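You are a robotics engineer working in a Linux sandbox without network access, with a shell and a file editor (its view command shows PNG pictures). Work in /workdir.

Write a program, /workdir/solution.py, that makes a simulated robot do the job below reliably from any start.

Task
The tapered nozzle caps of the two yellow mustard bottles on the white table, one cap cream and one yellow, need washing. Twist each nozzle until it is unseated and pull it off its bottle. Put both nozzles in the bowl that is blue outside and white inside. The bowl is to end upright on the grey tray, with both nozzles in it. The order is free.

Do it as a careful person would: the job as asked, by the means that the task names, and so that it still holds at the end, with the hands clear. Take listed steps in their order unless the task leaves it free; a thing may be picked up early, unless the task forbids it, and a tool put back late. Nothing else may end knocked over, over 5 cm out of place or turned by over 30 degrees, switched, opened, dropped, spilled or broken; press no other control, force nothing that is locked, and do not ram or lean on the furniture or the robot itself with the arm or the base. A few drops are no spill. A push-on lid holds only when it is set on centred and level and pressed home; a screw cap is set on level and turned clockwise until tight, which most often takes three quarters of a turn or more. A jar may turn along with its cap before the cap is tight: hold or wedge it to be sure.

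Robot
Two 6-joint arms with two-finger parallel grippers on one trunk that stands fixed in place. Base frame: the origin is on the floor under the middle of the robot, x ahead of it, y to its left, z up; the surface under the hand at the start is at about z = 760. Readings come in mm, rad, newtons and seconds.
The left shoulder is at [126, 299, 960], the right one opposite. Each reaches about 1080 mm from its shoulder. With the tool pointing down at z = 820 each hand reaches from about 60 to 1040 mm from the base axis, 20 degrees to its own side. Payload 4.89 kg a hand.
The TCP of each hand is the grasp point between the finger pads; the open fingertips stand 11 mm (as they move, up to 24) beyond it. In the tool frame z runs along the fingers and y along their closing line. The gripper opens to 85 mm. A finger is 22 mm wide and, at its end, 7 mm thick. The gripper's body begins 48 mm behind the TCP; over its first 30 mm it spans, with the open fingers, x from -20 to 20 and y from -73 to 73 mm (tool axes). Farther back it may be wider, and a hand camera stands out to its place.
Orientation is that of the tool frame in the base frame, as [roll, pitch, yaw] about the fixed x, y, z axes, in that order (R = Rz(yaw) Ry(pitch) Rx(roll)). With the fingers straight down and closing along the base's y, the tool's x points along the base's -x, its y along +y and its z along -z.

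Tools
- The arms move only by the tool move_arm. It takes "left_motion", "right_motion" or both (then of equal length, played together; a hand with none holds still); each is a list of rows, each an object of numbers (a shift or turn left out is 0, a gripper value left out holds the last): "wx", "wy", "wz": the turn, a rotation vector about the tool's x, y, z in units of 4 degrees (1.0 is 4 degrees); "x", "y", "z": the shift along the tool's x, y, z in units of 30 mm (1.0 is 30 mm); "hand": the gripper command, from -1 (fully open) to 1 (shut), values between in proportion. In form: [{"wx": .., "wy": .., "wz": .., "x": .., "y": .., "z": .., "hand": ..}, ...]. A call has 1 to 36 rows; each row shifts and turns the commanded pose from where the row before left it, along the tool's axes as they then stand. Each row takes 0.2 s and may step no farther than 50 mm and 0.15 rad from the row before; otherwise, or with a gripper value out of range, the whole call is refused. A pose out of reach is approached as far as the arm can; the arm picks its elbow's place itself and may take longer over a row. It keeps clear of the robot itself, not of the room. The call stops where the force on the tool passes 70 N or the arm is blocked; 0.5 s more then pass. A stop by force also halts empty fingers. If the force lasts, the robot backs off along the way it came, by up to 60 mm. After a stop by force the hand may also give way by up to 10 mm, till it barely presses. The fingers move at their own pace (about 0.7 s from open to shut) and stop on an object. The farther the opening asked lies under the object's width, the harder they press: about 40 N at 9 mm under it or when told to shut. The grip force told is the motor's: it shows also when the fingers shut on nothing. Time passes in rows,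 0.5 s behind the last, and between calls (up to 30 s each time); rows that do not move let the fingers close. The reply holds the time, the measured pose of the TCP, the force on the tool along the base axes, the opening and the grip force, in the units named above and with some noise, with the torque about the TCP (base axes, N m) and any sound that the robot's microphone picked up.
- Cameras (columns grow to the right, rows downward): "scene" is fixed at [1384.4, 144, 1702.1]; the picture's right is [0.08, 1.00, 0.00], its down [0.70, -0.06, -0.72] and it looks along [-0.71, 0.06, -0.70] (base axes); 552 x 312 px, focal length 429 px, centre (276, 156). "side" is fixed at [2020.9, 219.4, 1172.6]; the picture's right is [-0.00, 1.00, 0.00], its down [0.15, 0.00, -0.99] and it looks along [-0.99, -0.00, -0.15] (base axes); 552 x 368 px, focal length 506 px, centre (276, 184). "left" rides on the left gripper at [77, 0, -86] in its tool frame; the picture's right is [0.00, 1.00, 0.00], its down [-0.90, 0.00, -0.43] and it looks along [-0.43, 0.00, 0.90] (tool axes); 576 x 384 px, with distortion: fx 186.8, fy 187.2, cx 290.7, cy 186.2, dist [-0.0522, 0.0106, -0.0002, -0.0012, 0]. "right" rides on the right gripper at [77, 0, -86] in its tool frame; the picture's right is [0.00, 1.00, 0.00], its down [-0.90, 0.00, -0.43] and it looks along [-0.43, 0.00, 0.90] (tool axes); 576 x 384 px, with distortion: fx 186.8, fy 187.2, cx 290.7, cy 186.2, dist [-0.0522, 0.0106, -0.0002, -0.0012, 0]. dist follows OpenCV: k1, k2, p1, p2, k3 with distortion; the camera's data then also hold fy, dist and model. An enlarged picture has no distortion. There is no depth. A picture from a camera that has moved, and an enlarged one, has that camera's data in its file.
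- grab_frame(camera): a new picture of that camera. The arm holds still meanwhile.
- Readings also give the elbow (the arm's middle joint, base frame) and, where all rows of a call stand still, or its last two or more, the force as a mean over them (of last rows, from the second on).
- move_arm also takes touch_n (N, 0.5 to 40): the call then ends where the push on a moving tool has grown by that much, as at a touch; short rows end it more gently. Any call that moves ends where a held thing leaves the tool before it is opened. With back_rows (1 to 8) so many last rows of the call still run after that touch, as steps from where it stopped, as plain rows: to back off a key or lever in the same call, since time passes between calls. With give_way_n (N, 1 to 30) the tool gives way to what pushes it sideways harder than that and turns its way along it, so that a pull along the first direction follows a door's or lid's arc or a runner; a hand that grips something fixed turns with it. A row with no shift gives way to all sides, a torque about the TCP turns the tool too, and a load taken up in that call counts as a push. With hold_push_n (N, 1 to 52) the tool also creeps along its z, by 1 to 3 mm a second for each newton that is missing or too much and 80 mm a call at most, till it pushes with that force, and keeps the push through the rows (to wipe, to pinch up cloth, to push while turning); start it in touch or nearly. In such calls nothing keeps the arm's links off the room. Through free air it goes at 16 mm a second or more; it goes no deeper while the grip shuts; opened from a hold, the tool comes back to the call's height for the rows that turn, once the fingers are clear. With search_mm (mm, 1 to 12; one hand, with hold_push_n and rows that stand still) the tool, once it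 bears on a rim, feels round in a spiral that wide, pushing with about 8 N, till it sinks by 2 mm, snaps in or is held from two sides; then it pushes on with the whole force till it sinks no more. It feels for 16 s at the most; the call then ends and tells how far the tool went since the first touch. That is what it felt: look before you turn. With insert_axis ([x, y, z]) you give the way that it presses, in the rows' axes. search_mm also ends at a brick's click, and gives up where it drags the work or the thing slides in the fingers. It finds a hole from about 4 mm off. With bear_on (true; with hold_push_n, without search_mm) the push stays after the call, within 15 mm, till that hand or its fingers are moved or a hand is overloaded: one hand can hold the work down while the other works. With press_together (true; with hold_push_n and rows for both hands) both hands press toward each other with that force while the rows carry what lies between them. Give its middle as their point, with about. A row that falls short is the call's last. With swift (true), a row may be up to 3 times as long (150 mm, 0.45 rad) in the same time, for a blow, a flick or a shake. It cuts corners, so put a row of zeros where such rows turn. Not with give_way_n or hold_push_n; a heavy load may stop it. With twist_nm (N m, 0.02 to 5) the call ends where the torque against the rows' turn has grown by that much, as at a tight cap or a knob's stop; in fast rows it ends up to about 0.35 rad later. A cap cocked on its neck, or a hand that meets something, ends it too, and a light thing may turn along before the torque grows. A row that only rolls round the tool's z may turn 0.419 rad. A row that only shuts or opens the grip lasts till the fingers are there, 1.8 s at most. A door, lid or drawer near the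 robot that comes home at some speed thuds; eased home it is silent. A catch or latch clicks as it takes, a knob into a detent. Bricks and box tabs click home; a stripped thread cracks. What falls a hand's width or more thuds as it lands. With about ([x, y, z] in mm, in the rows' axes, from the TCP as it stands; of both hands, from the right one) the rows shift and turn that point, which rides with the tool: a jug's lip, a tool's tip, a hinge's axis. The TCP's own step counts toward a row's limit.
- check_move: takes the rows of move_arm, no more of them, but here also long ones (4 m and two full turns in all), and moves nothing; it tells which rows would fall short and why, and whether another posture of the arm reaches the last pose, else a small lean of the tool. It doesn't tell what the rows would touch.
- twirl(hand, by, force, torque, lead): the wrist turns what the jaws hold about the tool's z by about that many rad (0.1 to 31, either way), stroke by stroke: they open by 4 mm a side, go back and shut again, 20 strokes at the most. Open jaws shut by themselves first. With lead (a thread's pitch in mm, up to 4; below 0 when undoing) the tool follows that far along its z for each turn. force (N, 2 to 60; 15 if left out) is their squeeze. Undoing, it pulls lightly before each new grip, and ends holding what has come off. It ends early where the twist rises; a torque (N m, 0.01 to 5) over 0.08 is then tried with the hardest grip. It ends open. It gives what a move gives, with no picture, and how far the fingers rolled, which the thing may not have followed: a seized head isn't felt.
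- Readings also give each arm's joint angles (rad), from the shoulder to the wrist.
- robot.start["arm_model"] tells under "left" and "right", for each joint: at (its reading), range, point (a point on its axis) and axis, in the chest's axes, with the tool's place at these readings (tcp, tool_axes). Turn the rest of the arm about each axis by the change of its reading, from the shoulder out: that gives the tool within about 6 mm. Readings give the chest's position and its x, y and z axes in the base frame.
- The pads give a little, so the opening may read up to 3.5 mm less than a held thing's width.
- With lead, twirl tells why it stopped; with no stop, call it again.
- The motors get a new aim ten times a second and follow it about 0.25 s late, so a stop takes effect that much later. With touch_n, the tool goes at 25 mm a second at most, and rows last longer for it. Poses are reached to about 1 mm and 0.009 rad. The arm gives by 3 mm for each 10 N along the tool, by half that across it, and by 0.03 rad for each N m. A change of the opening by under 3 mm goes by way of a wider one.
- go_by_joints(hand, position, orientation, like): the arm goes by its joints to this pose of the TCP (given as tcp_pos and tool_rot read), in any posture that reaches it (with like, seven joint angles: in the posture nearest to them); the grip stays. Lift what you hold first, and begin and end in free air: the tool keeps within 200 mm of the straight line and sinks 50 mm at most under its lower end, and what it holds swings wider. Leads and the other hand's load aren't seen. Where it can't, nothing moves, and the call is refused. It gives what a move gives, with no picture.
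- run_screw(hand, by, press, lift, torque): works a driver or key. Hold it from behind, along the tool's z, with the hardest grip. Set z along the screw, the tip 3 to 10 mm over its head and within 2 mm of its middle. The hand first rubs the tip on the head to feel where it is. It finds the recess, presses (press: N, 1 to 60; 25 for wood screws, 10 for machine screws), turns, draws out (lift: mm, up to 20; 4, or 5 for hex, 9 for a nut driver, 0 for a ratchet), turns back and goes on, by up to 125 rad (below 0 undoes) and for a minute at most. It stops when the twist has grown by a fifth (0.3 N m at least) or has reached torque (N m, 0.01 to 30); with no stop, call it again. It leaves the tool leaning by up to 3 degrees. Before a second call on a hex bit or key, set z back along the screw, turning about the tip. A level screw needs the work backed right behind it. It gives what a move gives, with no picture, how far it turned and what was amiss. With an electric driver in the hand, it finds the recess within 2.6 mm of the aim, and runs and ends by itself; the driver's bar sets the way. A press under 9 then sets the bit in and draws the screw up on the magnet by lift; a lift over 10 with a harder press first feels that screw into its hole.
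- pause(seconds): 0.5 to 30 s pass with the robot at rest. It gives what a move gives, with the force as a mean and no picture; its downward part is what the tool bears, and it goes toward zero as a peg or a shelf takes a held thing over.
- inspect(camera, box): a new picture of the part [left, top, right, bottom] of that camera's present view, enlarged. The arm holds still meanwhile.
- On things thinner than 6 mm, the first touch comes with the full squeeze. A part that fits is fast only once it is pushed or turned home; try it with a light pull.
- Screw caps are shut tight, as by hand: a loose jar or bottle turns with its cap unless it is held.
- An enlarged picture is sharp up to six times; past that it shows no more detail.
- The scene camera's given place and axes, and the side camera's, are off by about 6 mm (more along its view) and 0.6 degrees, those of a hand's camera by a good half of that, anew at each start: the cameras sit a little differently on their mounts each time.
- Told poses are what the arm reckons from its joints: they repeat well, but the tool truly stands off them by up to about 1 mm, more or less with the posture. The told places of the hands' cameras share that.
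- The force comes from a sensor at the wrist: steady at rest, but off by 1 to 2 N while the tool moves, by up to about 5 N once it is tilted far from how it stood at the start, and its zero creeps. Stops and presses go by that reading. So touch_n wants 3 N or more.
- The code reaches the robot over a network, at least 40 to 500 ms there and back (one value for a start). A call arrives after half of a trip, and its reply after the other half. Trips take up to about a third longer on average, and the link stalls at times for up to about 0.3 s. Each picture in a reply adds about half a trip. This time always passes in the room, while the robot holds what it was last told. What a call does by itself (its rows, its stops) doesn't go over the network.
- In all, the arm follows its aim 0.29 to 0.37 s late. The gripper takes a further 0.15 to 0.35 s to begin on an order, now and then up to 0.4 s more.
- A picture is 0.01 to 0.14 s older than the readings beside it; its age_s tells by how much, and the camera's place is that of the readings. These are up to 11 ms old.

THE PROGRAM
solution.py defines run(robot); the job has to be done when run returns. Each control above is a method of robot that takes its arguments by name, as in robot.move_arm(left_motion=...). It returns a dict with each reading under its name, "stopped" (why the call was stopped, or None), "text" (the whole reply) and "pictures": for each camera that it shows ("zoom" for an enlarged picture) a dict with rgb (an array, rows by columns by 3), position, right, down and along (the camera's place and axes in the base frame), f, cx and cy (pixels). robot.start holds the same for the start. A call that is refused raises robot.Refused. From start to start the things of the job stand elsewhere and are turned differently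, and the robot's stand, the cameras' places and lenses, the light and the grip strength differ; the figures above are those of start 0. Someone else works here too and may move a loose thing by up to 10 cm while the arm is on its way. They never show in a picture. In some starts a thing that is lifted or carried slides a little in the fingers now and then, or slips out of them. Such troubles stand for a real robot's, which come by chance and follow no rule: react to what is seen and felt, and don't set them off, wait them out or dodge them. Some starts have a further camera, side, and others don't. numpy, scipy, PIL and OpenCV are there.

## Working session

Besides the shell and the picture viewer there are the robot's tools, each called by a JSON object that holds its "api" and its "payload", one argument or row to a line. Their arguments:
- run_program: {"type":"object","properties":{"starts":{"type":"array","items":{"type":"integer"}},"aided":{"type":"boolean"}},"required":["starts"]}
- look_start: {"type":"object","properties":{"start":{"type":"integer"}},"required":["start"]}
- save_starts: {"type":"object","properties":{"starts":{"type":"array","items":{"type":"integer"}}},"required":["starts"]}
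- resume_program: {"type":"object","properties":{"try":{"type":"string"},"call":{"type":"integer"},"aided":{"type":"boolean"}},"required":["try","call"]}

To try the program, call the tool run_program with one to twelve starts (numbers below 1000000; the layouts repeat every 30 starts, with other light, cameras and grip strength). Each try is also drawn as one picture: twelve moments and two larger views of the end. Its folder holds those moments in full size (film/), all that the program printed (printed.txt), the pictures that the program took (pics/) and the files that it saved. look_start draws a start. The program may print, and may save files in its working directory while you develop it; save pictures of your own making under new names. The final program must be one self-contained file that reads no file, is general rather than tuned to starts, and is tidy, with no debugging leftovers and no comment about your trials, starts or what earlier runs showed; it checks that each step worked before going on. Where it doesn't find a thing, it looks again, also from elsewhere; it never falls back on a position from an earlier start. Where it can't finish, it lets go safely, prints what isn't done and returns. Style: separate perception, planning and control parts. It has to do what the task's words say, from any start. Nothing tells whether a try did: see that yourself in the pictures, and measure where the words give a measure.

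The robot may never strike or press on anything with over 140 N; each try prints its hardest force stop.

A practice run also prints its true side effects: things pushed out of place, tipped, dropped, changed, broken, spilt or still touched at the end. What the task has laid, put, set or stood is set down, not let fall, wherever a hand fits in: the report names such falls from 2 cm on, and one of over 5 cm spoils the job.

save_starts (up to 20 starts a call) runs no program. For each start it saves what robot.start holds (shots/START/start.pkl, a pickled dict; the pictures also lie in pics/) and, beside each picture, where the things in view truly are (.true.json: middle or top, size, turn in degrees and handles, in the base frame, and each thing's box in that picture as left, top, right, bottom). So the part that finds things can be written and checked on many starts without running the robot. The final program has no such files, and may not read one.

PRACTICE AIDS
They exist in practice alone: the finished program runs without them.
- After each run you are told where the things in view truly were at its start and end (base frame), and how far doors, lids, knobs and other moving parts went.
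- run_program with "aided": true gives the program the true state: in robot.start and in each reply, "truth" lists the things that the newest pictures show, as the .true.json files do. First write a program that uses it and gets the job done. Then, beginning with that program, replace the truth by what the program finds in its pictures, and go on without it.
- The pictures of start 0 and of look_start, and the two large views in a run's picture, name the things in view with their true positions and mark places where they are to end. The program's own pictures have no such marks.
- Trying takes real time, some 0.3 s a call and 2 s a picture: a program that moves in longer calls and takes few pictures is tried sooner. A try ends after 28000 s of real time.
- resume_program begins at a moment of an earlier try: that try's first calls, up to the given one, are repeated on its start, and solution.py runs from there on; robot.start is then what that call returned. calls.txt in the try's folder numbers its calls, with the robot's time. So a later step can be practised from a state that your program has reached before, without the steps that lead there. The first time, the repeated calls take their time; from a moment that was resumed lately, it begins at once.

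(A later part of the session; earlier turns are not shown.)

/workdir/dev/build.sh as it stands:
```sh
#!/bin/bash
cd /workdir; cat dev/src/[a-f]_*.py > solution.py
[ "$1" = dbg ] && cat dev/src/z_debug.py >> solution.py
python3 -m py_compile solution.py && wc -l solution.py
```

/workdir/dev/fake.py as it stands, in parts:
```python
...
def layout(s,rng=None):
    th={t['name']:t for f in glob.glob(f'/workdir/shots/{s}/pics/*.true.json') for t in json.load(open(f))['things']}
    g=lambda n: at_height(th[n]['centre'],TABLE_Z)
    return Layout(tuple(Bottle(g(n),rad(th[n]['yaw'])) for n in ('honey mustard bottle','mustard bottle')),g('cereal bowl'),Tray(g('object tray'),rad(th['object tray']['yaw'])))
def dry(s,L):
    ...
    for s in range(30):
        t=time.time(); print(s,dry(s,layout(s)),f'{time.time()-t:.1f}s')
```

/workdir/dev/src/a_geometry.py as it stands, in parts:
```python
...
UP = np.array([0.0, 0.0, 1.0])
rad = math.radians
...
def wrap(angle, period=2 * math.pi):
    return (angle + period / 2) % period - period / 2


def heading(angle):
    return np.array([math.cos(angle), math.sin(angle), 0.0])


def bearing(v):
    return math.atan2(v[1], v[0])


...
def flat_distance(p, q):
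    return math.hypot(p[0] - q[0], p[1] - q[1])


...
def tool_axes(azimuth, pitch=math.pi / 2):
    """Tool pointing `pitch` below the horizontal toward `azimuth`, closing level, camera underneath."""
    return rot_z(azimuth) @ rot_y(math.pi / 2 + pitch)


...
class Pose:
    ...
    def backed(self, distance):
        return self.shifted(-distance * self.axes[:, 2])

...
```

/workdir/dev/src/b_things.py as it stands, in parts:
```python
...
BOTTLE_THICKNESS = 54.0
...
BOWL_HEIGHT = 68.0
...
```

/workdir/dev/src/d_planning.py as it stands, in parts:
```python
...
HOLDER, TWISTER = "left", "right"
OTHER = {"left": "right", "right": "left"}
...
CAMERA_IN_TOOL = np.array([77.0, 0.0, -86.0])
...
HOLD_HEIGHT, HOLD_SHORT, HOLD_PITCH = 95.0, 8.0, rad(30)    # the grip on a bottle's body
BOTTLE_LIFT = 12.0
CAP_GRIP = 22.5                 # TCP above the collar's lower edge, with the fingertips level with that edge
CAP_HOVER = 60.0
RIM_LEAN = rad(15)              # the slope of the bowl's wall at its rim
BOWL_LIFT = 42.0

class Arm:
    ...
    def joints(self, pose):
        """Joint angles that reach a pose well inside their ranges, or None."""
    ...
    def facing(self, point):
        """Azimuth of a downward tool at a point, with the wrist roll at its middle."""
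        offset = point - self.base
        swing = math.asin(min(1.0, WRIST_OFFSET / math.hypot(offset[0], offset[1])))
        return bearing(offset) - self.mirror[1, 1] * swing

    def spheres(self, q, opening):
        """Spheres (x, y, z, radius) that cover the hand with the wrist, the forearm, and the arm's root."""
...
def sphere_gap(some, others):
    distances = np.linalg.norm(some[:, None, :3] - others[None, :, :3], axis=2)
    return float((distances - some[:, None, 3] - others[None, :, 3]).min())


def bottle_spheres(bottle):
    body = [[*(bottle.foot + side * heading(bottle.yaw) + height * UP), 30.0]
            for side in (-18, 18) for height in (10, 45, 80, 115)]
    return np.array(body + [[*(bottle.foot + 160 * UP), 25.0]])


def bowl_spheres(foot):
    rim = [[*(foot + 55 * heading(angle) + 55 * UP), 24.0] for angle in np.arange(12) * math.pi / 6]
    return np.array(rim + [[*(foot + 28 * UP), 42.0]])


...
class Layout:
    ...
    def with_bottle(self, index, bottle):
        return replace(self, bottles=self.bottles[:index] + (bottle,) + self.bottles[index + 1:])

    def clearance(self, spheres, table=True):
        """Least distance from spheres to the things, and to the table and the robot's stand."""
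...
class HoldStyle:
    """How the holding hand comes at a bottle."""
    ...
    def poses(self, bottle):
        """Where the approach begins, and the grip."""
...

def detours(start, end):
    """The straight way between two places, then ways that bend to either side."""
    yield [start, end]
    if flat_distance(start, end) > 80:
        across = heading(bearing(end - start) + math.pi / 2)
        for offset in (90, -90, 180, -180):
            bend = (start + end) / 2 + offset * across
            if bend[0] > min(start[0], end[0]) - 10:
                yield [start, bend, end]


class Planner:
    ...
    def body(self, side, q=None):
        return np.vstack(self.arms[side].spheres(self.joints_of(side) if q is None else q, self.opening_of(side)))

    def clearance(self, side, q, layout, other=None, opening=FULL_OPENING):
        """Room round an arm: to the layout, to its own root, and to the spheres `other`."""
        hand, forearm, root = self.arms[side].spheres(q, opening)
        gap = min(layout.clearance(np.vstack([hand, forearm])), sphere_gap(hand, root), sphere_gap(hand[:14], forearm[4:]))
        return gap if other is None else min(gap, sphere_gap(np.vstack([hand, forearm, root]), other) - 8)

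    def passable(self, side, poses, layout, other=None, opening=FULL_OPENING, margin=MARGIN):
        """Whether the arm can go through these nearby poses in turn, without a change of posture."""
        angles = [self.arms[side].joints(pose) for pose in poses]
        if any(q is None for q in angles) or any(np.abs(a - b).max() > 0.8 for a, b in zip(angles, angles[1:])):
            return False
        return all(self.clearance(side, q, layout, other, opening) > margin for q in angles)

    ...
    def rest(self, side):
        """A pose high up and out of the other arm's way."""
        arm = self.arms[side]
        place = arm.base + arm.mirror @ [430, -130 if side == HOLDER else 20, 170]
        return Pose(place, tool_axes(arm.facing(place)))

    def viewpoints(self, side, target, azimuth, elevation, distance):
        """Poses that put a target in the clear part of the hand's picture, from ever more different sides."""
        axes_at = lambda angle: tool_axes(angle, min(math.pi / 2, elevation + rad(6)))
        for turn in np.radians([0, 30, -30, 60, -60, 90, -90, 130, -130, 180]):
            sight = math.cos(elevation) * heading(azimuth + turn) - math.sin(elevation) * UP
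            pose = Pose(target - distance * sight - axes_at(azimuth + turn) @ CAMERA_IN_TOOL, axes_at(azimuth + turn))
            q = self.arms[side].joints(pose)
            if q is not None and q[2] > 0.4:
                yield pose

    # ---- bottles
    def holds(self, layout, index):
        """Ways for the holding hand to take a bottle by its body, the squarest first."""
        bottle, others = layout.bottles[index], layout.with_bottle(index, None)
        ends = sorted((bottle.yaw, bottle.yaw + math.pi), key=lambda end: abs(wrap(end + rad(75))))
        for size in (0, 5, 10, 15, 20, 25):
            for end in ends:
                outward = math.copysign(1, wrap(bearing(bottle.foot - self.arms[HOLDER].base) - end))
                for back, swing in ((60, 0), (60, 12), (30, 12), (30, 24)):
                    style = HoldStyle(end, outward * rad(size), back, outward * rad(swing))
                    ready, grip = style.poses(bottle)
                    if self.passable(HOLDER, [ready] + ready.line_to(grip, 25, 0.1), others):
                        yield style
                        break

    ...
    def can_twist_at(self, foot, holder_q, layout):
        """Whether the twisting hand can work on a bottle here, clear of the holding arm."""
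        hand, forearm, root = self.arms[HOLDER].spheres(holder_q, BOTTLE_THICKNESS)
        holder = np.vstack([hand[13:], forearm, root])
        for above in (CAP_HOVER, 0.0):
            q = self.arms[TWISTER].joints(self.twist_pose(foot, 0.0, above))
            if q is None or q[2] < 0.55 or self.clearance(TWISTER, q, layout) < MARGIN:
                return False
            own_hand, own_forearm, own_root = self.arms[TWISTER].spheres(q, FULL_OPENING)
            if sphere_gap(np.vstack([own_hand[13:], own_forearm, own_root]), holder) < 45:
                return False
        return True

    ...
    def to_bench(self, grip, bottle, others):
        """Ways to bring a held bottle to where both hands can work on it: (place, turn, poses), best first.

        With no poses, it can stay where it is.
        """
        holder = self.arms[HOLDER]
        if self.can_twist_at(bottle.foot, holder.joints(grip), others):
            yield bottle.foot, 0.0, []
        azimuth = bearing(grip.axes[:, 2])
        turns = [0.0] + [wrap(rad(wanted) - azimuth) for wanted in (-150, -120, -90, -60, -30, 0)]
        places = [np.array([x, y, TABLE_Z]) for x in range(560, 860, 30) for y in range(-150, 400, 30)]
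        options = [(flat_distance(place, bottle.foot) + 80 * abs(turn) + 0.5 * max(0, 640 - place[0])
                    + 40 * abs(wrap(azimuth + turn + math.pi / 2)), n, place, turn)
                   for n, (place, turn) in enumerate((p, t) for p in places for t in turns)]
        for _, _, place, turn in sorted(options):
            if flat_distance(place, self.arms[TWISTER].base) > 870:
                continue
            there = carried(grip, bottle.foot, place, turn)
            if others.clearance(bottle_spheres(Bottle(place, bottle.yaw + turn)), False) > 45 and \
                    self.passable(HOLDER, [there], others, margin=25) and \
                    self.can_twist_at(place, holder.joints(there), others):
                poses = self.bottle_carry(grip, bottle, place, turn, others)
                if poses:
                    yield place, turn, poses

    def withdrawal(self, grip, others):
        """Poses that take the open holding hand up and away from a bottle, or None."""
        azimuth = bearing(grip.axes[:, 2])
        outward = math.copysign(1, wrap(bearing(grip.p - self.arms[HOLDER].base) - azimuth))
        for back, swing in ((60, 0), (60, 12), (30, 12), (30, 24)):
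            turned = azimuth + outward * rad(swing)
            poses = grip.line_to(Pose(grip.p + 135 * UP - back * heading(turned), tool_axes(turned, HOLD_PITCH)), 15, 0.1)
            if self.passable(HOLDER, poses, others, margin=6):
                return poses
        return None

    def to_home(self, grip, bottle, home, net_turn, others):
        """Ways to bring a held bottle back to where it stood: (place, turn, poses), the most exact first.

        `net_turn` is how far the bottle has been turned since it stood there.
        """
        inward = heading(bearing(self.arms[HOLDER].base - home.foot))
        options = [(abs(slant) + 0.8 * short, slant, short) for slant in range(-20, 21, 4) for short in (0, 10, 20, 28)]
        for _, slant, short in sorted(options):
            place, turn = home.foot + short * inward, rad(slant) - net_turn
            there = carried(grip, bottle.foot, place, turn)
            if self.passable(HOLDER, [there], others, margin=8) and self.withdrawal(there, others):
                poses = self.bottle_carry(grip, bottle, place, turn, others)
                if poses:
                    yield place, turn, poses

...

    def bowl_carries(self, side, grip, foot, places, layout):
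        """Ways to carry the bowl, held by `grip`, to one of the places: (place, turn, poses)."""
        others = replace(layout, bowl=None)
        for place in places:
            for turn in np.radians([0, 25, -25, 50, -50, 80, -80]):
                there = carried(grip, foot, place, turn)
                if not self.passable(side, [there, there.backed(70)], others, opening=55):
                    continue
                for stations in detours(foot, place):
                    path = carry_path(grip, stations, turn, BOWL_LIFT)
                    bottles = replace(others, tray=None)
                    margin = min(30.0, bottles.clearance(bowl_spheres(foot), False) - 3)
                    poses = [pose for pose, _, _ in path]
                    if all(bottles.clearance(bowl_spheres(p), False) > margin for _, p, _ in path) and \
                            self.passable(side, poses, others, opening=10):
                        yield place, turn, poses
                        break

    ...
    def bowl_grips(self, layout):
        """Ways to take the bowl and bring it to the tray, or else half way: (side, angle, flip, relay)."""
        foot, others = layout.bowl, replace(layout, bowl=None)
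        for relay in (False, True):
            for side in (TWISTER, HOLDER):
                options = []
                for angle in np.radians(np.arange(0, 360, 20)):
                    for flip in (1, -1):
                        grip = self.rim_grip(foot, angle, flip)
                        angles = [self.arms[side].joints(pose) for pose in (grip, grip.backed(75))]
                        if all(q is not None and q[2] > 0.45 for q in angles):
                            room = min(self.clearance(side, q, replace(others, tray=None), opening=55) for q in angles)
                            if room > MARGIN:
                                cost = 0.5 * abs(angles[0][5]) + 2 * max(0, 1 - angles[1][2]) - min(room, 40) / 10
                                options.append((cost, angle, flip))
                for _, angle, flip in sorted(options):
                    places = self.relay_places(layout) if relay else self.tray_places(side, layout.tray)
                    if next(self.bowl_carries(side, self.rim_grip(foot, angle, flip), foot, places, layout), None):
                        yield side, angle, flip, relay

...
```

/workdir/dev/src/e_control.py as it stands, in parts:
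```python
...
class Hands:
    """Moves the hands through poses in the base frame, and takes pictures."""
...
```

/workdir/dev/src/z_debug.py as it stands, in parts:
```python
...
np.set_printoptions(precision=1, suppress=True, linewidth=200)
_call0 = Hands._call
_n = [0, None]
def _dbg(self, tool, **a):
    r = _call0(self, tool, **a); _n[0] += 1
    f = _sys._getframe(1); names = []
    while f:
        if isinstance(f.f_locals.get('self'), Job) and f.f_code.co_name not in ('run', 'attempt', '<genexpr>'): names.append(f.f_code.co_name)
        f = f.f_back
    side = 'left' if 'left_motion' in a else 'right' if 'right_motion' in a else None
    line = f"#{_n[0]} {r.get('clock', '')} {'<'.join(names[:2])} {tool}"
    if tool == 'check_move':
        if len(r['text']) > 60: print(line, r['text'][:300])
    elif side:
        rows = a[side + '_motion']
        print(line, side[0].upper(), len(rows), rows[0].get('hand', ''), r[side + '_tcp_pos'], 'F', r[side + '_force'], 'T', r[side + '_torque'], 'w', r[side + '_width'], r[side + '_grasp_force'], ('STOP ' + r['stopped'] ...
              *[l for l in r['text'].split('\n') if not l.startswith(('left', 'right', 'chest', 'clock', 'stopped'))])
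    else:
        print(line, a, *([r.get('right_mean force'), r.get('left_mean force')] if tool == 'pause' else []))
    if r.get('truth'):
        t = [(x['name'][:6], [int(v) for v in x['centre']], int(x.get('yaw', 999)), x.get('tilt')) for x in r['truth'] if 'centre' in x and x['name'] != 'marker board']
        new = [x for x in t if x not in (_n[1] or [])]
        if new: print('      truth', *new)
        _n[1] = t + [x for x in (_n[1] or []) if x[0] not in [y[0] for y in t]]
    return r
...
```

View /tmp/t.png

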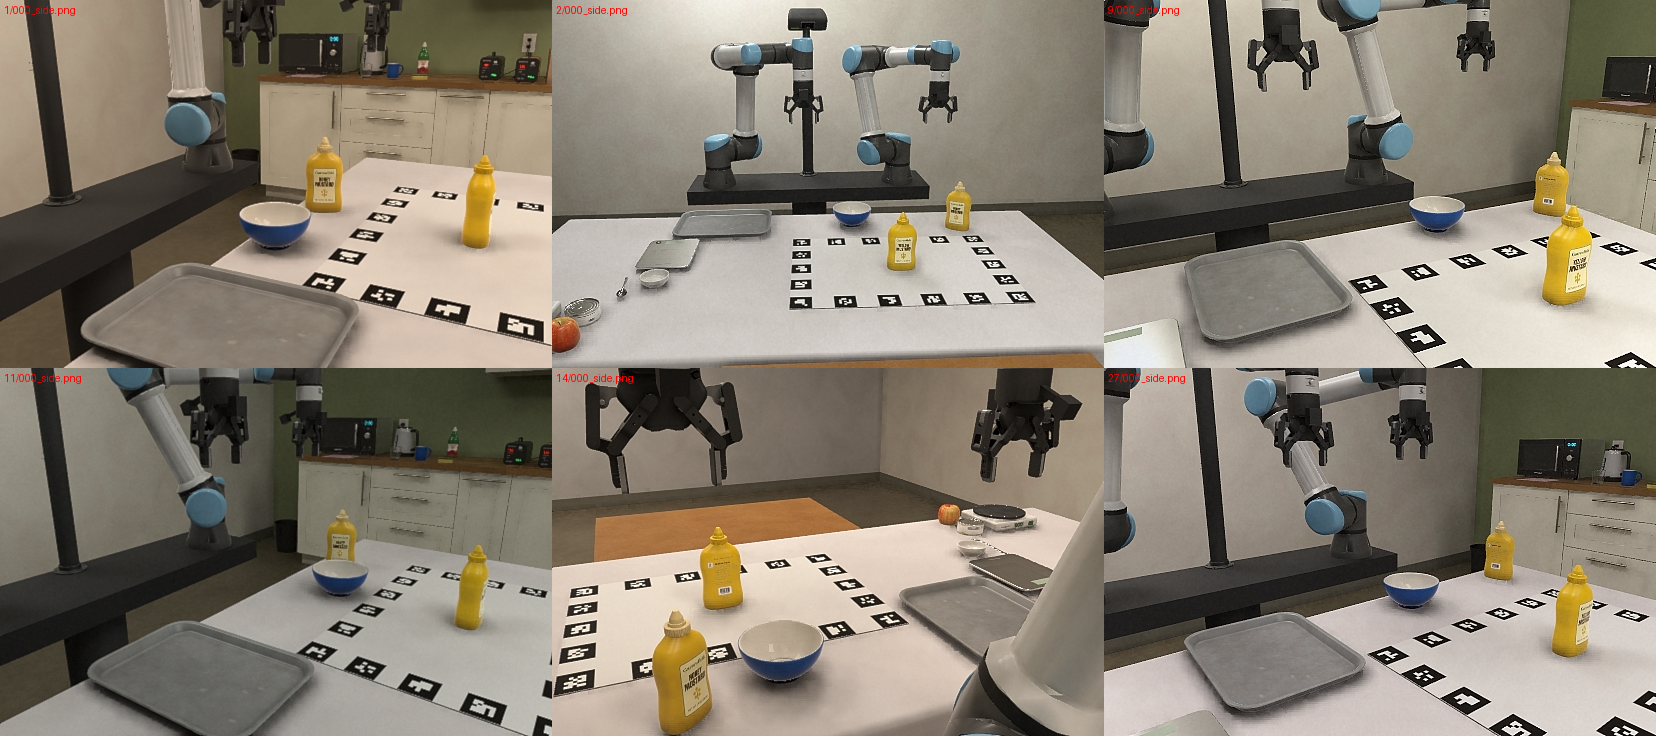

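```bash
cd /workdir/dev; export OMP_NUM_THREADS=1 OPENBLAS_NUM_THREADS=1
python3 - <<'E'
import re
p='src/d_planning.py'; s=open(p).read()
def rep(a,b):
    global s
    assert s.count(a)==1,(a,s.count(a)); s=s.replace(a,b)
rep("[430, -130 if side == HOLDER else 20, 170]","[430, -130, 170]")
rep('''        axes_at = lambda angle: tool_axes(angle, min(math.pi / 2, elevation + rad(6)))
        for turn in np.radians([0, 30, -30, 60, -60, 90, -90, 130, -130, 180]):
            sight = math.cos(elevation) * heading(azimuth + turn) - math.sin(elevation) * UP
            pose = Pose(target - distance * sight - axes_at(azimuth + turn) @ CAMERA_IN_TOOL, axes_at(azimuth + turn))
            q = self.arms[side].joints(pose)
            if q is not None and q[2] > 0.4:
                yield pose
''','''        for slope in (elevation, elevation - rad(15)):
            for turn in np.radians([0, 30, -30, 60, -60, 90, -90, 130, -130, 180]):
                axes = tool_axes(azimuth + turn, slope + rad(6))
                sight = math.cos(slope) * heading(azimuth + turn) - math.sin(slope) * UP
                pose = Pose(target - distance * sight - axes @ CAMERA_IN_TOOL, axes)
                q = self.arms[side].joints(pose)
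                if q is not None and q[2] > 0.4:
                    yield pose
''')
rep('''        for size in (0, 5, 10, 15, 20, 25):
            for end in ends:
                outward = math.copysign(1, wrap(bearing(bottle.foot - self.arms[HOLDER].base) - end))
                for back, swing in ((60, 0), (60, 12), (30, 12), (30, 24)):
                    style = HoldStyle(end, outward * rad(size), back, outward * rad(swing))
                    ready, grip = style.poses(bottle)
''','''        for skew in (0, 5, -5, 10, -10, 15, -15, 20, -20, 25, -25):
            for end in ends:
                for back, swing in APPROACHES:
                    style = HoldStyle(end, rad(skew), back, rad(swing))
                    ready, grip = style.poses(bottle)
''')
rep('''        outward = math.copysign(1, wrap(bearing(grip.p - self.arms[HOLDER].base) - azimuth))
        for back, swing in ((60, 0), (60, 12), (30, 12), (30, 24)):
            turned = azimuth + outward * rad(swing)
''','''        for back, swing in APPROACHES:
            turned = azimuth + rad(swing)
''')
rep('''BOTTLE_LIFT = 12.0
''','''APPROACHES = ((60, 0), (60, 12), (60, -12), (30, 12), (30, -12), (30, 24), (30, -24))  # back (mm), swing (degrees)
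BOTTLE_LIFT = 12.0
''')
rep('''        turns = [0.0] + [wrap(rad(wanted) - azimuth) for wanted in (-150, -120, -90, -60, -30, 0)]
''','''        turns = [0.0] + [turn for wanted in range(-150, 1, 30) for turn in either_way(rad(wanted) - azimuth)]
''')
rep('''        options = [(abs(slant) + 0.8 * short, slant, short) for slant in range(-20, 21, 4) for short in (0, 10, 20, 28)]
        for _, slant, short in sorted(options):
            place, turn = home.foot + short * inward, rad(slant) - net_turn
''','''        options = [(abs(slant) + 0.8 * short + abs(turn), turn, short) for slant in range(-20, 21, 4)
                   for turn in either_way(rad(slant) - net_turn) for short in (0, 10, 20, 28)]
        for _, turn, short in sorted(options):
            place = home.foot + short * inward
''')
rep('''def detours(start, end):''','''def either_way(angle):
    """The short way to turn by an angle, and the long way round unless that is nearly a whole turn."""
    short = wrap(angle)
    return [short, short - math.copysign(2 * math.pi, short)] if abs(short) > rad(70) else [short]


def detours(start, end):''')
rep('''        others = replace(layout, bowl=None)
        for place in places:''','''        others = replace(layout, bowl=None)
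        other_arm = self.body(OTHER[side], self.arms[OTHER[side]].joints(self.rest(OTHER[side])))
        for place in places:''')
rep("[there, there.backed(70)], others, opening=55)","[there, there.backed(70)], others, other_arm, opening=55)")
rep("self.passable(side, poses, others, opening=10)","self.passable(side, poses, others, other_arm, opening=10)")
rep('''            for side in (TWISTER, HOLDER):
                options = []''','''            for side in sorted(OTHER, key=lambda s: max(flat_distance(self.arms[s].base, p) for p in (foot, layout.tray.middle))):
                options = []''')
open(p,'w').write(s)

p='src/z_debug.py'; s=open(p).read()
s=s.replace("_call0 = Hands._call","""_call0 = Hands._call
_logf = open('log.txt', 'w', buffering=1)
_print0 = print
def _log(*a): _print0(*a, file=_logf)
def print(*a): _log('>>>', *a); _print0(f'[#{_n[0]}]', *a)""")
s=re.sub(r"(?<![\w_])print\((line|'      )",r"_log(\1",s)
s=s.replace("if 'centre' in x and x['name'] != 'marker board'","if 'centre' in x and x['name'][:4] in ('hone', 'must', 'nozz', 'cere', 'obje')")
s=s.replace("r['stopped'][:150]","r['stopped'].replace('the force on the tool changed by as much as was asked', 'TOUCH').split('; the commanded pose')[0][:250]")
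open(p,'w').write(s)
E
cat > fake2.py <<'E'
from fake import *
import sys
def shake(L,rng):
    for _ in range(100):
        k=rng.integers(3); d=rng.uniform(40,100)*heading(rng.uniform(0,7))
        if k<2: M=L.with_bottle(k,replace(L.bottles[k],foot=L.bottles[k].foot+d,yaw=L.bottles[k].yaw+rad(rng.uniform(-25,25))))
        else: M=replace(L,bowl=L.bowl+d)
        edge=L.tray.middle[0]-200
        if min(M.bottles[0].foot[0]-50,M.bowl[0]-60)<edge: continue
        if all(M.with_bottle(i,None).clearance(bottle_spheres(M.bottles[i]),False)>8 for i in (0,1)) and replace(M,bowl=None).clearance(bowl_spheres(M.bowl),False)>5: return M
a,b=int(sys.argv[1]),int(sys.argv[2])
for n in range(a,b):
    s=n%30; L=layout(s); L=shake(L,np.random.default_rng(n)) if n>=30 else L
    t=time.time(); print(n,dry(s,L),f'{time.time()-t:.1f}s',flush=True)
E
(python3 fake2.py 0 90 > /tmp/f1.txt 2>&1 & python3 fake2.py 90 180 > /tmp/f2.txt 2>&1; wait); head -30 /tmp/f1.txt; echo; cat /tmp/f1.txt /tmp/f2.txt | tail -150 | grep -E "NO|RELAY|Error|[0-9][0-9]\.[0-9]s"
```

```text
0 bowl r 300 1  | [912. 320.] az-90 sk0 ->[710. 120.] t0 back 0 0 | [609. 627.] az-78 sk0 ->[590. 240.] t0 back 0 0 0.3s
1 bowl r 140 -1  | [473. 309.] az23 sk0 ->[560. 240.] t0 back 0 0 | [838. 246.] az-90 sk0 ->[710. 120.] t0 back 0 0 0.2s
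2 bowl r 300 1  | [912. 260.] az-90 sk0 ->[740.  60.] t0 back 0 0 | [591. 546.] az-122 sk0 ->[590. 240.] t0 back 0 0 0.3s
3 bowl r 300 1  | [659. 361.] az-103 sk0 ->[590. 240.] t0 back 0 0 | [962. 330.] az-90 sk5 ->[680.  60.] t0 back 0 4 0.3s
4 bowl l 260 1  | [862. 442.] az-90 sk0 ->[650. 180.] t0 back 0 0 | [404. 675.] az-64 sk0 ->[590. 240.] t0 back 0 0 0.3s
5 bowl r 280 1  | [912. 229.] az-90 sk0 ->[710. 120.] t0 back 0 0 | [585. 573.] az-2 sk0 ->[590. 240.] t0 back 0 0 0.2s
6 bowl r 300 1  | [912. 241.] az-90 sk0 ->[740.  60.] t0 back 0 0 | [525. 444.] az172 sk0 ->[590. 240.] t-172 back 0 0 1.7s
7 bowl r 140 -1  | [843. 196.] az-90 sk0 ->[710. 120.] t0 back 0 0 | [471. 363.] az23 sk5 ->[560. 240.] t0 back 0 4 0.3s
8 bowl r 140 -1  | [927. 196.] az-90 sk0 ->[770.  30.] t0 back 0 0 | [504. 535.] az-106 sk0 ->[590. 240.] t0 back 0 0 0.2s
9 bowl l 280 1  | [912. 432.] az-90 sk0 ->[650. 180.] t0 back 0 0 | [534. 797.] az30 sk0 ->[590. 240.] t0 back 0 0 0.3s
10 bowl r 140 -1  | [912. 388.] az-90 sk0 ->[680. 150.] t0 back 0 0 | [541. 608.] az-68 sk0 ->[590. 240.] t0 back 0 0 0.3s
11 bowl l 260 1  | [912. 358.] az-90 sk0 ->[680. 150.] t0 back 0 0 | [487. 559.] az-161 sk-10 ->[590. 240.] t-189 back 0 -12 2.2s
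12 bowl l 120 -1  | [962. 406.] az-90 sk5 ->[680. 150.] t0 back 0 8 | [520. 671.] az-100 sk0 ->[590. 240.] t0 back 0 0 0.3s
13 bowl r 300 1  | [912. 336.] az-90 sk0 ->[710. 120.] t0 back 0 0 | [472. 463.] az36 sk5 ->[590. 240.] t0 back 0 4 0.3s
14 bowl l 260 1  | [962. 395.] az-90 sk5 ->[650. 180.] t0 back 0 8 | [580. 541.] az-51 sk0 ->[590. 240.] t0 back 0 0 0.3s
15 bowl r 140 -1  | [862. 134.] az-90 sk0 ->[770.  30.] t0 back 0 0 | [457. 349.] az-86 sk0 ->[560. 240.] t0 back 0 0 0.2s
16 bowl r 300 1  | [491. 360.] az-143 sk0 ->[560. 240.] t0 back 0 0 | [862. 296.] az-90 sk0 ->[710. 120.] t0 back 0 0 0.2s
17 bowl r 140 -1  | [912. 302.] az-90 sk0 ->[710. 120.] t0 back 0 0 | [506. 651.] az-33 sk0 ->[590. 240.] t0 back 0 0 0.2s
18 bowl r 140 -1  | [862. 291.] az-90 sk0 ->[710. 120.] t0 back 0 0 | [484. 524.] az-80 sk0 ->[590. 240.] t0 back 0 0 0.2s
19 bowl r 300 1  | [912. 340.] az-90 sk0 ->[710. 120.] t0 back 0 0 | [530. 712.] az33 sk0 ->[590. 240.] t0 back 0 0 0.3s
20 bowl r 300 1  | [912. 229.] az-90 sk0 ->[710. 120.] t0 back 0 0 | [495. 569.] az-106 sk0 ->[590. 240.] t0 back 0 0 0.2s
21 bowl r 300 1  | [815. 196.] az-90 sk0 ->[710. 120.] t0 back 0 0 | [483. 478.] az47 sk0 ->[590. 240.] t0 back 0 0 0.3s
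22 bowl r 280 1  | [587. 132.] az-125 sk0 ->[587. 132.] t0 back 0 0 | [962. 127.] az-90 sk0 ->[770.  30.] t0 back 0 0 0.2s
23 bowl l 100 -1  | [912. 392.] az-90 sk0 ->[620. 210.] t0 back 0 0 | [553. 543.] az-48 sk0 ->[590. 240.] t0 back 0 0 0.3s
24 bowl r 140 -1  | [558. 323.] az-151 sk0 ->[590. 240.] t0 back 0 0 | [912. 271.] az-90 sk0 ->[710. 120.] t0 back 0 0 0.2s
25 bowl r 140 -1  | [912. 162.] az-90 sk0 ->[770.  30.] t0 back 0 0 | [539. 320.] az-9 sk0 ->[590. 240.] t0 back 0 0 0.2s
26 bowl r 140 -1  | [912. 382.] az-90 sk0 ->[680. 150.] t0 back 0 0 | [483. 688.] az-164 sk0 ->[590. 240.] t-196 back 0 0 2.1s
27 bowl l 260 1  | [912. 376.] az-90 sk0 ->[680. 150.] t0 back 0 0 | [494. 697.] az12 sk0 ->[590. 240.] t0 back 0 0 0.3s
28 bowl r 300 1  | [912. 233.] az-90 sk0 ->[710. 120.] t0 back 0 0 | [495. 546.] az-92 sk0 ->[590. 240.] t0 back 0 0 0.2s
29 bowl l 260 1  | [962. 393.] az-90 sk5 ->[710. 120.] t0 back 0 4 | [542. 574.] az32 sk0 ->[590. 240.] t0 back 0 0 0.3s

102 bowl l 120 -1  NOROUTE(tobowl) | [1027.  369.] az80 sk-20 ->[680. 150.] t0 back 0 -16 | [520. 671.] az-100 sk0 ->[590. 240.] t0 back 0 0 0.4s
119 bowl l 260 1  NOROUTE(tobowl) | [1034.  349.] az72 sk-15 ->[710. 120.] t0 back 0 -12 | [542. 574.] az32 sk0 ->[590. 240.] t0 back 0 0 0.3s
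```

```bash
cd /workdir/dev; export OMP_NUM_THREADS=1 OPENBLAS_NUM_THREADS=1
python3 - <<'E'
p='src/d_planning.py'; s=open(p).read()
def rep(a,b):
    global s
    assert s.count(a)==1,(a,s.count(a)); s=s.replace(a,b)
rep('''        """Whether the twisting hand can work on a bottle here, clear of the holding arm."""
        hand, forearm, root = self.arms[HOLDER].spheres(holder_q, BOTTLE_THICKNESS)
        holder = np.vstack([hand[13:], forearm, root])
''','''        """Whether the twisting hand can work on a bottle here and go on to the bowl, clear of the holding arm."""
        hand, forearm, root = self.arms[HOLDER].spheres(holder_q, BOTTLE_THICKNESS)
        holder = np.vstack([hand[13:], forearm, root])
        q = self.arms[TWISTER].joints(self.over_bowl(layout.bowl))
        if q is not None and sphere_gap(self.body(TWISTER, q), holder) < 45:
            return False
''')
rep('''    def bowl_carries(self''','''    def over_bowl(self, foot):
        """The twisting hand with a cap, a little above the bowl's rim."""
        return Pose(foot + (BOWL_HEIGHT + CAP_GRIP + CAP_OVER_RIM) * UP, tool_axes(self.arms[TWISTER].facing(foot)))

    def bowl_carries(self''')
rep("CAP_HOVER = 60.0\n","CAP_HOVER = 60.0\nCAP_OVER_RIM = 28.0\n")
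open(p,'w').write(s)
E
python3 fake2.py 102 103; python3 fake2.py 119 120; python3 fake2.py 0 30 | grep NO; ./build.sh dbg
```

```text
102 bowl l 120 -1  | [1027.  369.] az80 sk-20 ->[710. 120.] t-60 back 0 -16 | [520. 671.] az-100 sk0 ->[590. 240.] t0 back 0 0 0.4s
119 bowl l 260 1  | [1034.  349.] az72 sk-15 ->[650. 180.] t0 back 0 -12 | [542. 574.] az32 sk0 ->[590. 240.] t0 back 0 0 0.4s
1454 solution.py
```

{"api": "run_program", "payload": {
  "starts": [3,4,6,7,11,12,26,9],
  "aided": true
}}

```text
start 3: the program ran to its end; ended at 295 s after 144 calls; force stops 0; side effects: none; picture: runs/009_start3/film.png
truly, at the start (base frame, mm): honey mustard bottle middle [659.0, 361.0, 840.0], turned 77.0 degrees; nozzle cap middle [659.0, 361.0, 929.0], turned 77.0 degrees; bowl top [526.0, 180.0, 768.0], turned 54.0 degrees; mustard bottle middle [962.0, 330.0, 843.0], turned 90.0 degrees; nozzle cap middle [962.0, 330.0, 932.0], turned 90.0 degrees; cereal bowl middle [526.0, 180.0, 794.0], turned 54.0 degrees; object tray middle [643.0, -183.0, 771.0], turned -178.0 degrees
truly, at the end (base frame, mm): honey mustard bottle middle [667.0, 366.0, 840.0], turned 78.0 degrees; nozzle cap middle [623.0, -177.0, 793.0], turned 156.0 degrees; bowl top [644.0, -177.0, 772.0], turned 53.0 degrees; mustard bottle middle [960.0, 329.0, 843.0], turned 94.0 degrees; nozzle cap middle [662.0, -171.0, 793.0], turned -176.0 degrees; cereal bowl middle [644.0, -177.0, 798.0], turned 53.0 degrees; object tray middle [643.0, -183.0, 771.0], turned -178.0 degrees
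truly, parts that move: kitchen scale tare button slides from 0 (shut) to 2 (open) mm: -0 at the start, -0 to -0 on the way, -0 at the end; scale power button slides from 0 (shut) to 2 (open) mm: -0 at the start, -0 to -0 on the way, -0 at the end
[#144] True

start 4: the program ran to its end; ended at 324 s after 143 calls; force stops 0; side effects: none; picture: runs/009_start4/film.png
truly, at the start (base frame, mm): honey mustard bottle middle [404.0, 675.0, 840.0], turned 116.0 degrees; nozzle cap middle [404.0, 675.0, 929.0], turned 116.0 degrees; bowl top [436.0, 391.0, 768.0], turned -52.0 degrees; mustard bottle middle [862.0, 442.0, 843.0], turned 90.0 degrees; nozzle cap middle [862.0, 442.0, 932.0], turned 90.0 degrees; cereal bowl middle [436.0, 391.0, 794.0], turned -52.0 degrees; object tray middle [550.0, -63.0, 771.0], turned 0.0 degrees
truly, at the end (base frame, mm): honey mustard bottle middle [414.0, 676.0, 840.0], turned 117.0 degrees; nozzle cap middle [553.0, -45.0, 792.0], turned -148.0 degrees; bowl top [540.0, -56.0, 772.0], turned -53.0 degrees; mustard bottle middle [863.0, 444.0, 843.0], turned 92.0 degrees; nozzle cap middle [522.0, -61.0, 792.0], turned -178.0 degrees; cereal bowl middle [540.0, -56.0, 798.0], turned -53.0 degrees; object tray middle [550.0, -63.0, 771.0], turned 0.0 degrees
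truly, parts that move: scale power button slides from 0 (shut) to 2 (open) mm: -0 at the start, -0 to -0 on the way, -0 at the end; kitchen scale tare button slides from 0 (shut) to 2 (open) mm: -0 at the start, -0 to -0 on the way, -0 at the end
[#143] True

start 6: the program ran to its end; ended at 275 s after 143 calls; force stops 0; side effects: none; picture: runs/009_start6/film.png
truly, at the start (base frame, mm): honey mustard bottle middle [525.0, 444.0, 840.0], turned -8.0 degrees; nozzle cap middle [525.0, 444.0, 929.0], turned -8.0 degrees; bowl top [483.0, 176.0, 768.0], turned -116.0 degrees; mustard bottle middle [912.0, 241.0, 843.0], turned 90.0 degrees; nozzle cap middle [912.0, 241.0, 932.0], turned 90.0 degrees; cereal bowl middle [483.0, 176.0, 794.0], turned -116.0 degrees; object tray middle [600.0, -264.0, 771.0], turned 0.0 degrees
truly, at the end (base frame, mm): honey mustard bottle middle [527.0, 444.0, 840.0], turned -9.0 degrees; nozzle cap middle [623.0, -275.0, 794.0], turned -117.0 degrees; bowl top [602.0, -273.0, 772.0], turned -116.0 degrees; mustard bottle middle [908.0, 239.0, 843.0], turned 93.0 degrees; nozzle cap middle [587.0, -275.0, 789.0], turned 173.0 degrees; cereal bowl middle [602.0, -273.0, 798.0], turned -116.0 degrees; object tray middle [600.0, -264.0, 771.0], turned 0.0 degrees
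truly, parts that move: scale power button slides from 0 (shut) to 2 (open) mm: -0 at the start, -0 to -0 on the way, -0 at the end; kitchen scale tare button slides from 0 (shut) to 2 (open) mm: -0 at the start, -0 to -0 on the way, -0 at the end
[#143] True

start 7: the program ran to its end; ended at 270 s after 144 calls; force stops 0; side effects: none; picture: runs/009_start7/film.png
truly, at the start (base frame, mm): honey mustard bottle middle [471.0, 363.0, 840.0], turned 23.0 degrees; nozzle cap middle [471.0, 363.0, 929.0], turned 23.0 degrees; bowl top [503.0, 48.0, 768.0], turned -76.0 degrees; mustard bottle middle [843.0, 196.0, 843.0], turned 90.0 degrees; nozzle cap middle [843.0, 196.0, 932.0], turned 90.0 degrees; cereal bowl middle [503.0, 48.0, 794.0], turned -76.0 degrees; object tray middle [532.0, -310.0, 771.0], turned 0.0 degrees
truly, at the end (base frame, mm): honey mustard bottle middle [472.0, 361.0, 840.0], turned 22.0 degrees; nozzle cap middle [548.0, -324.0, 794.0], turned 80.0 degrees; bowl top [527.0, -319.0, 772.0], turned -79.0 degrees; mustard bottle middle [840.0, 199.0, 843.0], turned 91.0 degrees; nozzle cap middle [509.0, -320.0, 792.0], turned 164.0 degrees; cereal bowl middle [527.0, -319.0, 798.0], turned -79.0 degrees; object tray middle [532.0, -310.0, 771.0], turned 0.0 degrees
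truly, parts that move: scale power button slides from 0 (shut) to 2 (open) mm: -0 at the start, -0 to -0 on the way, -0 at the end; kitchen scale tare button slides from 0 (shut) to 2 (open) mm: -0 at the start, -0 to -0 on the way, -0 at the end
[#144] True

start 11: the program ran to its end; ended at 303 s after 147 calls; force stops 0; side effects: none; picture: runs/009_start11/film.png
truly, at the start (base frame, mm): honey mustard bottle middle [487.0, 559.0, 840.0], turned 19.0 degrees; nozzle cap middle [487.0, 559.0, 929.0], turned 19.0 degrees; bowl top [578.0, 366.0, 768.0], turned -117.0 degrees; mustard bottle middle [912.0, 358.0, 843.0], turned 90.0 degrees; nozzle cap middle [912.0, 358.0, 932.0], turned 90.0 degrees; cereal bowl middle [578.0, 366.0, 794.0], turned -117.0 degrees; object tray middle [555.0, -150.0, 771.0], turned 1.0 degrees
truly, at the end (base frame, mm): honey mustard bottle middle [485.0, 556.0, 840.0], turned 14.0 degrees; nozzle cap middle [567.0, -143.0, 795.0], turned -96.0 degrees; bowl top [547.0, -151.0, 772.0], turned -121.0 degrees; mustard bottle middle [911.0, 357.0, 843.0], turned 93.0 degrees; nozzle cap middle [533.0, -153.0, 789.0], turned 176.0 degrees; cereal bowl middle [547.0, -151.0, 798.0], turned -121.0 degrees; object tray middle [555.0, -150.0, 771.0], turned 1.0 degrees
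truly, parts that move: kitchen scale tare button slides from 0 (shut) to 2 (open) mm: -0 at the start, -0 to -0 on the way, -0 at the end; scale power button slides from 0 (shut) to 2 (open) mm: -0 at the start, -0 to -0 on the way, -0 at the end
[#147] True

start 12: the program ran to its end; ended at 280 s after 145 calls; force stops 0; side effects: none; picture: runs/009_start12/film.png
truly, at the start (base frame, mm): honey mustard bottle middle [520.0, 671.0, 840.0], turned -100.0 degrees; nozzle cap middle [520.0, 671.0, 929.0], turned -100.0 degrees; bowl top [517.0, 411.0, 768.0], turned -161.0 degrees; mustard bottle middle [962.0, 406.0, 843.0], turned 90.0 degrees; nozzle cap middle [962.0, 406.0, 932.0], turned 90.0 degrees; cereal bowl middle [517.0, 411.0, 794.0], turned -161.0 degrees; object tray middle [650.0, -100.0, 771.0], turned 0.0 degrees
truly, at the end (base frame, mm): honey mustard bottle middle [520.0, 671.0, 840.0], turned -101.0 degrees; nozzle cap middle [664.0, -102.0, 792.0], turned -18.0 degrees; bowl top [647.0, -106.0, 772.0], turned -162.0 degrees; mustard bottle middle [956.0, 405.0, 843.0], turned 93.0 degrees; nozzle cap middle [626.0, -111.0, 794.0], turned 180.0 degrees; cereal bowl middle [647.0, -106.0, 798.0], turned -162.0 degrees; object tray middle [650.0, -100.0, 771.0], turned 0.0 degrees
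truly, parts that move: kitchen scale tare button slides from 0 (shut) to 2 (open) mm: -0 at the start, -0 to -0 on the way, -0 at the end; scale power button slides from 0 (shut) to 2 (open) mm: -0 at the start, -0 to -0 on the way, -0 at the end
[#145] True

start 26: the program ran to its end; ended at 268 s after 144 calls; force stops 0; side effects: none; picture: runs/009_start26/film.png
truly, at the start (base frame, mm): honey mustard bottle middle [483.0, 688.0, 840.0], turned -164.0 degrees; nozzle cap middle [483.0, 688.0, 929.0], turned -164.0 degrees; bowl top [584.0, 139.0, 768.0], turned -107.0 degrees; mustard bottle middle [912.0, 382.0, 843.0], turned 90.0 degrees; nozzle cap middle [912.0, 382.0, 932.0], turned 90.0 degrees; cereal bowl middle [584.0, 139.0, 794.0], turned -107.0 degrees; object tray middle [600.0, -124.0, 771.0], turned 0.0 degrees
truly, at the end (base frame, mm): honey mustard bottle middle [483.0, 687.0, 840.0], turned -166.0 degrees; nozzle cap middle [613.0, -132.0, 791.0], turned -85.0 degrees; bowl top [596.0, -135.0, 772.0], turned -108.0 degrees; mustard bottle middle [905.0, 385.0, 843.0], turned 94.0 degrees; nozzle cap middle [579.0, -140.0, 792.0], turned -180.0 degrees; cereal bowl middle [596.0, -135.0, 798.0], turned -108.0 degrees; object tray middle [600.0, -124.0, 771.0], turned 0.0 degrees
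truly, parts that move: scale power button slides from 0 (shut) to 2 (open) mm: -0 at the start, -0 to -0 on the way, -0 at the end; kitchen scale tare button slides from 0 (shut) to 2 (open) mm: -0 at the start, -0 to -0 on the way, -0 at the end
[#144] True

start 9: the program crashed; ended at 196 s after 95 calls; force stops 0; side effects: mustard honey is still touched; picture: runs/009_start9/film.png
truly, at the start (base frame, mm): honey mustard bottle middle [534.0, 797.0, 840.0], turned -150.0 degrees; nozzle cap middle [534.0, 797.0, 929.0], turned -150.0 degrees; bowl top [480.0, 430.0, 768.0], turned 91.0 degrees; mustard bottle middle [912.0, 432.0, 843.0], turned 90.0 degrees; nozzle cap middle [912.0, 432.0, 932.0], turned 90.0 degrees; cereal bowl middle [480.0, 430.0, 794.0], turned 91.0 degrees; object tray middle [600.0, -73.0, 771.0], turned 0.0 degrees
truly, at the end (base frame, mm): honey mustard bottle middle [535.0, 796.0, 840.0], turned -150.0 degrees; nozzle cap middle [535.0, 795.0, 929.0], turned -150.0 degrees; bowl top [592.0, -70.0, 772.0], turned 87.0 degrees; mustard bottle middle [909.0, 431.0, 843.0], turned 94.0 degrees; nozzle cap middle [577.0, -75.0, 791.0], turned -180.0 degrees; cereal bowl middle [592.0, -70.0, 798.0], turned 87.0 degrees; object tray middle [600.0, -73.0, 771.0], turned 0.0 degrees; kitchen scale tare button middle [684.0, -378.0, 779.0], slid to -0.0 (shut 0.0, open 2.0)
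truly, parts that move: kitchen scale tare button slides from 0 (shut) to 2 (open) mm: -0 at the start, -0 to -0 on the way, -0 at the end; scale power button slides from 0 (shut) to 2 (open) mm: -0 at the start, -0 to -0 on the way, -0 at the end
Traceback (most recent call last):
  File "solution.py", line 1412, in run
    Job(robot).run()
    ~~~~~~~~~~~~~~^^
  File "solution.py", line 1403, in run
    self.attempt(self.uncap, index)
    ~~~~~~~~~~~~^^^^^^^^^^^^^^^^^^^
  File "solution.py", line 1385, in attempt
    return step(*arguments)
  File "solution.py", line 1363, in uncap
    if self.carry_bottle(index):
       ~~~~~~~~~~~~~~~~~^^^^^^^
  File "solution.py", line 1256, in carry_bottle
    for _, (place, turn, poses) in zip(range(8), self.onward(index, grip)):
                                   ~~~^^^^^^^^^^^^^^^^^^^^^^^^^^^^^^^^^^^^
  File "solution.py", line 764, in to_bench
    if self.can_twist_at(bottle.foot, holder.joints(grip), others):
       ~~~~~~~~~~~~~~~~~^^^^^^^^^^^^^^^^^^^^^^^^^^^^^^^^^^^^^^^^^^
  File "solution.py", line 731, in can_twist_at
    hand, forearm, root = self.arms[HOLDER].spheres(holder_q, BOTTLE_THICKNESS)
                          ~~~~~~~~~~~~~~~~~~~~~~~~~^^^^^^^^^^^^^^^^^^^^^^^^^^^^
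  File "solution.py", line 522, in spheres
    elbow, forearm_end, wrist, plane, axes = self._chain(q)
                                             ~~~~~~~~~~~^^^
  File "solution.py", line 483, in _chain
    plane = self.mirror @ rot_z(q[0])
                                ~^^^
TypeError: 'NoneType' object is not subscriptable
```

```bash
cd /workdir; ls runs/009_start3; grep -c . runs/009_*/log.txt; grep -h STOP runs/009_*/log.txt | sed 's/.*STOP//; s/row [0-9]*/row N/' | sort | uniq -c; grep -h check_move runs/009_*/log.txt | cut -c1-300 | head; echo; grep -n -A28 "take_bottle<uncap move_arm L 1 1.0" runs/009_start4/log.txt | tail -30 | cut -c1-200; tail -12 runs/009_start9/log.txt | cut -c1-200
```

```text
calls.txt
film
film.png
log.txt
pics
printed.txt
solution.py
runs/009_start11/log.txt:196
runs/009_start12/log.txt:196
runs/009_start26/log.txt:201
runs/009_start3/log.txt:192
runs/009_start4/log.txt:192
runs/009_start6/log.txt:188
runs/009_start7/log.txt:193
runs/009_start9/log.txt:123
     34  stopped in row N (left hand): TOUCH
     19  stopped in row N (right hand): TOUCH

--
116:#92 206.6 take_bottle<uncap move_arm L 1 1.0 [402.3, 683.4, 856.1] F [-0.9, -1.8, 0.9] T [0.26, 0.03, 0.15] w 54.3 43.6 
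117-      truth ('honey ', [405, 675, 840], 116, 1) ('nozzle', [407, 676, 929], 116, 1)
118-#94 213.1 carry_bottle<uncap move_arm L 25  [587.1, 247.5, 869.4] F [0.2, -2.1, -3.6] T [0.22, 0.08, 0.13] w 54.3 43.3 
119-      truth ('honey ', [591, 240, 853], 116, 1) ('nozzle', [592, 240, 942], 116, 1)
120-      est bottle 1 [590. 240.] -63.4 True
121-#95 215.6 carry_bottle<uncap move_arm L 12  [587.6, 247.8, 859.8] F [0.2, -1.8, -2.5] T [0.28, 0.06, 0.11] w 54.3 44.1 STOP stopped in row 8 (left hand): TOUCH
122-      truth ('honey ', [591, 240, 843], 116, 1) ('nozzle', [592, 241, 932], 116, 1)
123-#96 217.2 uncap move_arm L 1 -0.6470588235294117 [587.6, 247.8, 859.9] F [0.3, -1.8, 0.9] T [0.2, 0.08, 0.09] w 69.9 0.1 
124-      truth ('honey ', [584, 240, 842], 116, 4) ('nozzle', [579, 240, 930], 116, 4)
125-#97 219.5 uncap move_arm L 1 1.0 [587.2, 247.6, 860.1] F [-0.3, -2.0, 1.1] T [0.22, 0.04, 0.11] w 54.3 43.5 
126-      truth ('honey ', [591, 242, 842], 119, 3) ('nozzle', [586, 242, 931], 118, 3)
127-#98 221.1 take_cap<uncap move_arm R 1 -0.45882352941176463 [491.2, -549.0, 1130.4] F [-0.2, 1.1, -0.7] T [-0.16, -0.02, -0.01] w 62.3 0.0 
128-#100 228.6 travel<take_cap move_arm R 30  [590.3, 241.4, 992.8] F [0.0, 0.9, -1.1] T [-0.12, 0.02, 0.0] w 62.3 0.0 
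129-      truth ('honey ', [591, 242, 842], 118, 3)
130-#101 229.9 travel<take_cap move_arm R 1  [590.2, 239.5, 994.7] F [0.0, 0.4, -0.7] T [-0.06, 0.01, 0.0] w 62.3 0.0 
131-#102  take_cap<uncap grab_frame {'camera': 'right'}
132-#103 233.4 take_cap<uncap move_arm R 8  [589.9, 239.3, 994.2] F [-0.2, 0.5, -1.0] T [-0.06, -0.03, -0.01] w 62.3 0.1 
133-#104  take_cap<uncap grab_frame {'camera': 'right'}
134-      truth ('honey ', [591, 242, 842], 119, 3)
135-      est bottle 1 [586.7 243.1] 119.5 True
136-#105 235.6 take_cap<uncap move_arm R 1  [586.4, 242.8, 974.2] F [0.5, 0.6, -0.7] T [-0.08, 0.08, 0.01] w 62.3 0.0 
137-#106 238.2 take_cap<uncap move_arm R 8  [586.5, 243.0, 934.3] F [-0.2, 0.6, -1.1] T [-0.09, -0.02, 0.0] w 62.3 0.1 
138-      truth ('nozzle', [586, 242, 931], 119, 3)
139-#107 240.7 take_cap<uncap move_arm R 1 1.0 [586.8, 242.7, 934.7] F [1.2, -0.3, 0.4] T [-0.24, -0.08, -0.13] w 37.2 43.8 
140-#108 249.0 unscrew<uncap move_arm R 36  [587.3, 242.5, 938.0] F [1.6, -0.7, -1.1] T [-0.17, -0.48, -0.05] w 36.9 43.5 
141-      truth ('honey ', [590, 243, 843], 119, 2) ('nozzle', [587, 242, 935], 63, 2)
142-#109 250.6 unscrew<uncap move_arm R 1 -0.17647058823529416 [586.4, 243.2, 938.4] F [-0.4, 0.5, -0.9] T [-0.08, -0.05, -0.01] w 50.4 0.0 
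143-      truth ('honey ', [591, 242, 843], 119, 2) ('nozzle', [587, 241, 935], 63, 2)
144-#110 254.2 unscrew<uncap move_arm R 13  [586.1, 242.8, 938.4] F [0.9, 0.8, -0.6] T [-0.11, 0.13, -0.02] w 50.4 0.1 
#85 180.2 travel<views move_arm L 36  [590.1, 804.2, 1062.7] F [-0.9, -0.1, -0.2] T [0.02, -0.12, -0.03] w 84.7 0.0 
#86 181.3 travel<views move_arm L 1  [580.3, 809.9, 1063.8] F [-0.8, 0.0, -0.2] T [-0.01, -0.11, -0.02] w 84.7 0.1 
#87 182.3 travel<views move_arm L 1  [581.9, 811.3, 1065.2] F [-0.8, 0.4, -0.5] T [-0.09, -0.07, -0.01] w 84.7 0.1 
#88  views<look_at_bottle grab_frame {'camera': 'left'}
      est bottle 0 [536.8 797.3] 28.4 True
#90 186.5 travel<take_bottle move_arm L 6  [573.8, 803.9, 991.8] F [-1.6, 0.7, 0.2] T [-0.11, -0.11, 0.04] w 84.7 0.0 
#92  take_bottle<uncap grab_frame {'camera': 'left'}
      est bottle 0 [534.6 795.9] 29.3 True
#93 193.7 take_bottle<uncap move_arm L 28  [541.3, 799.6, 856.9] F [-1.8, 1.4, -0.7] T [-0.16, -0.06, 0.13] w 84.7 0.1 
#94  take_bottle<uncap grab_frame {'camera': 'left'}
#95 196.3 take_bottle<uncap move_arm L 1 1.0 [541.0, 800.1, 857.0] F [-2.1, 1.8, 2.7] T [-0.24, -0.05, 0.08] w 54.3 48.6 
      truth ('honey ', [535, 796, 840], -150, 1) ('nozzle', [535, 795, 929], -150, 1)
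```

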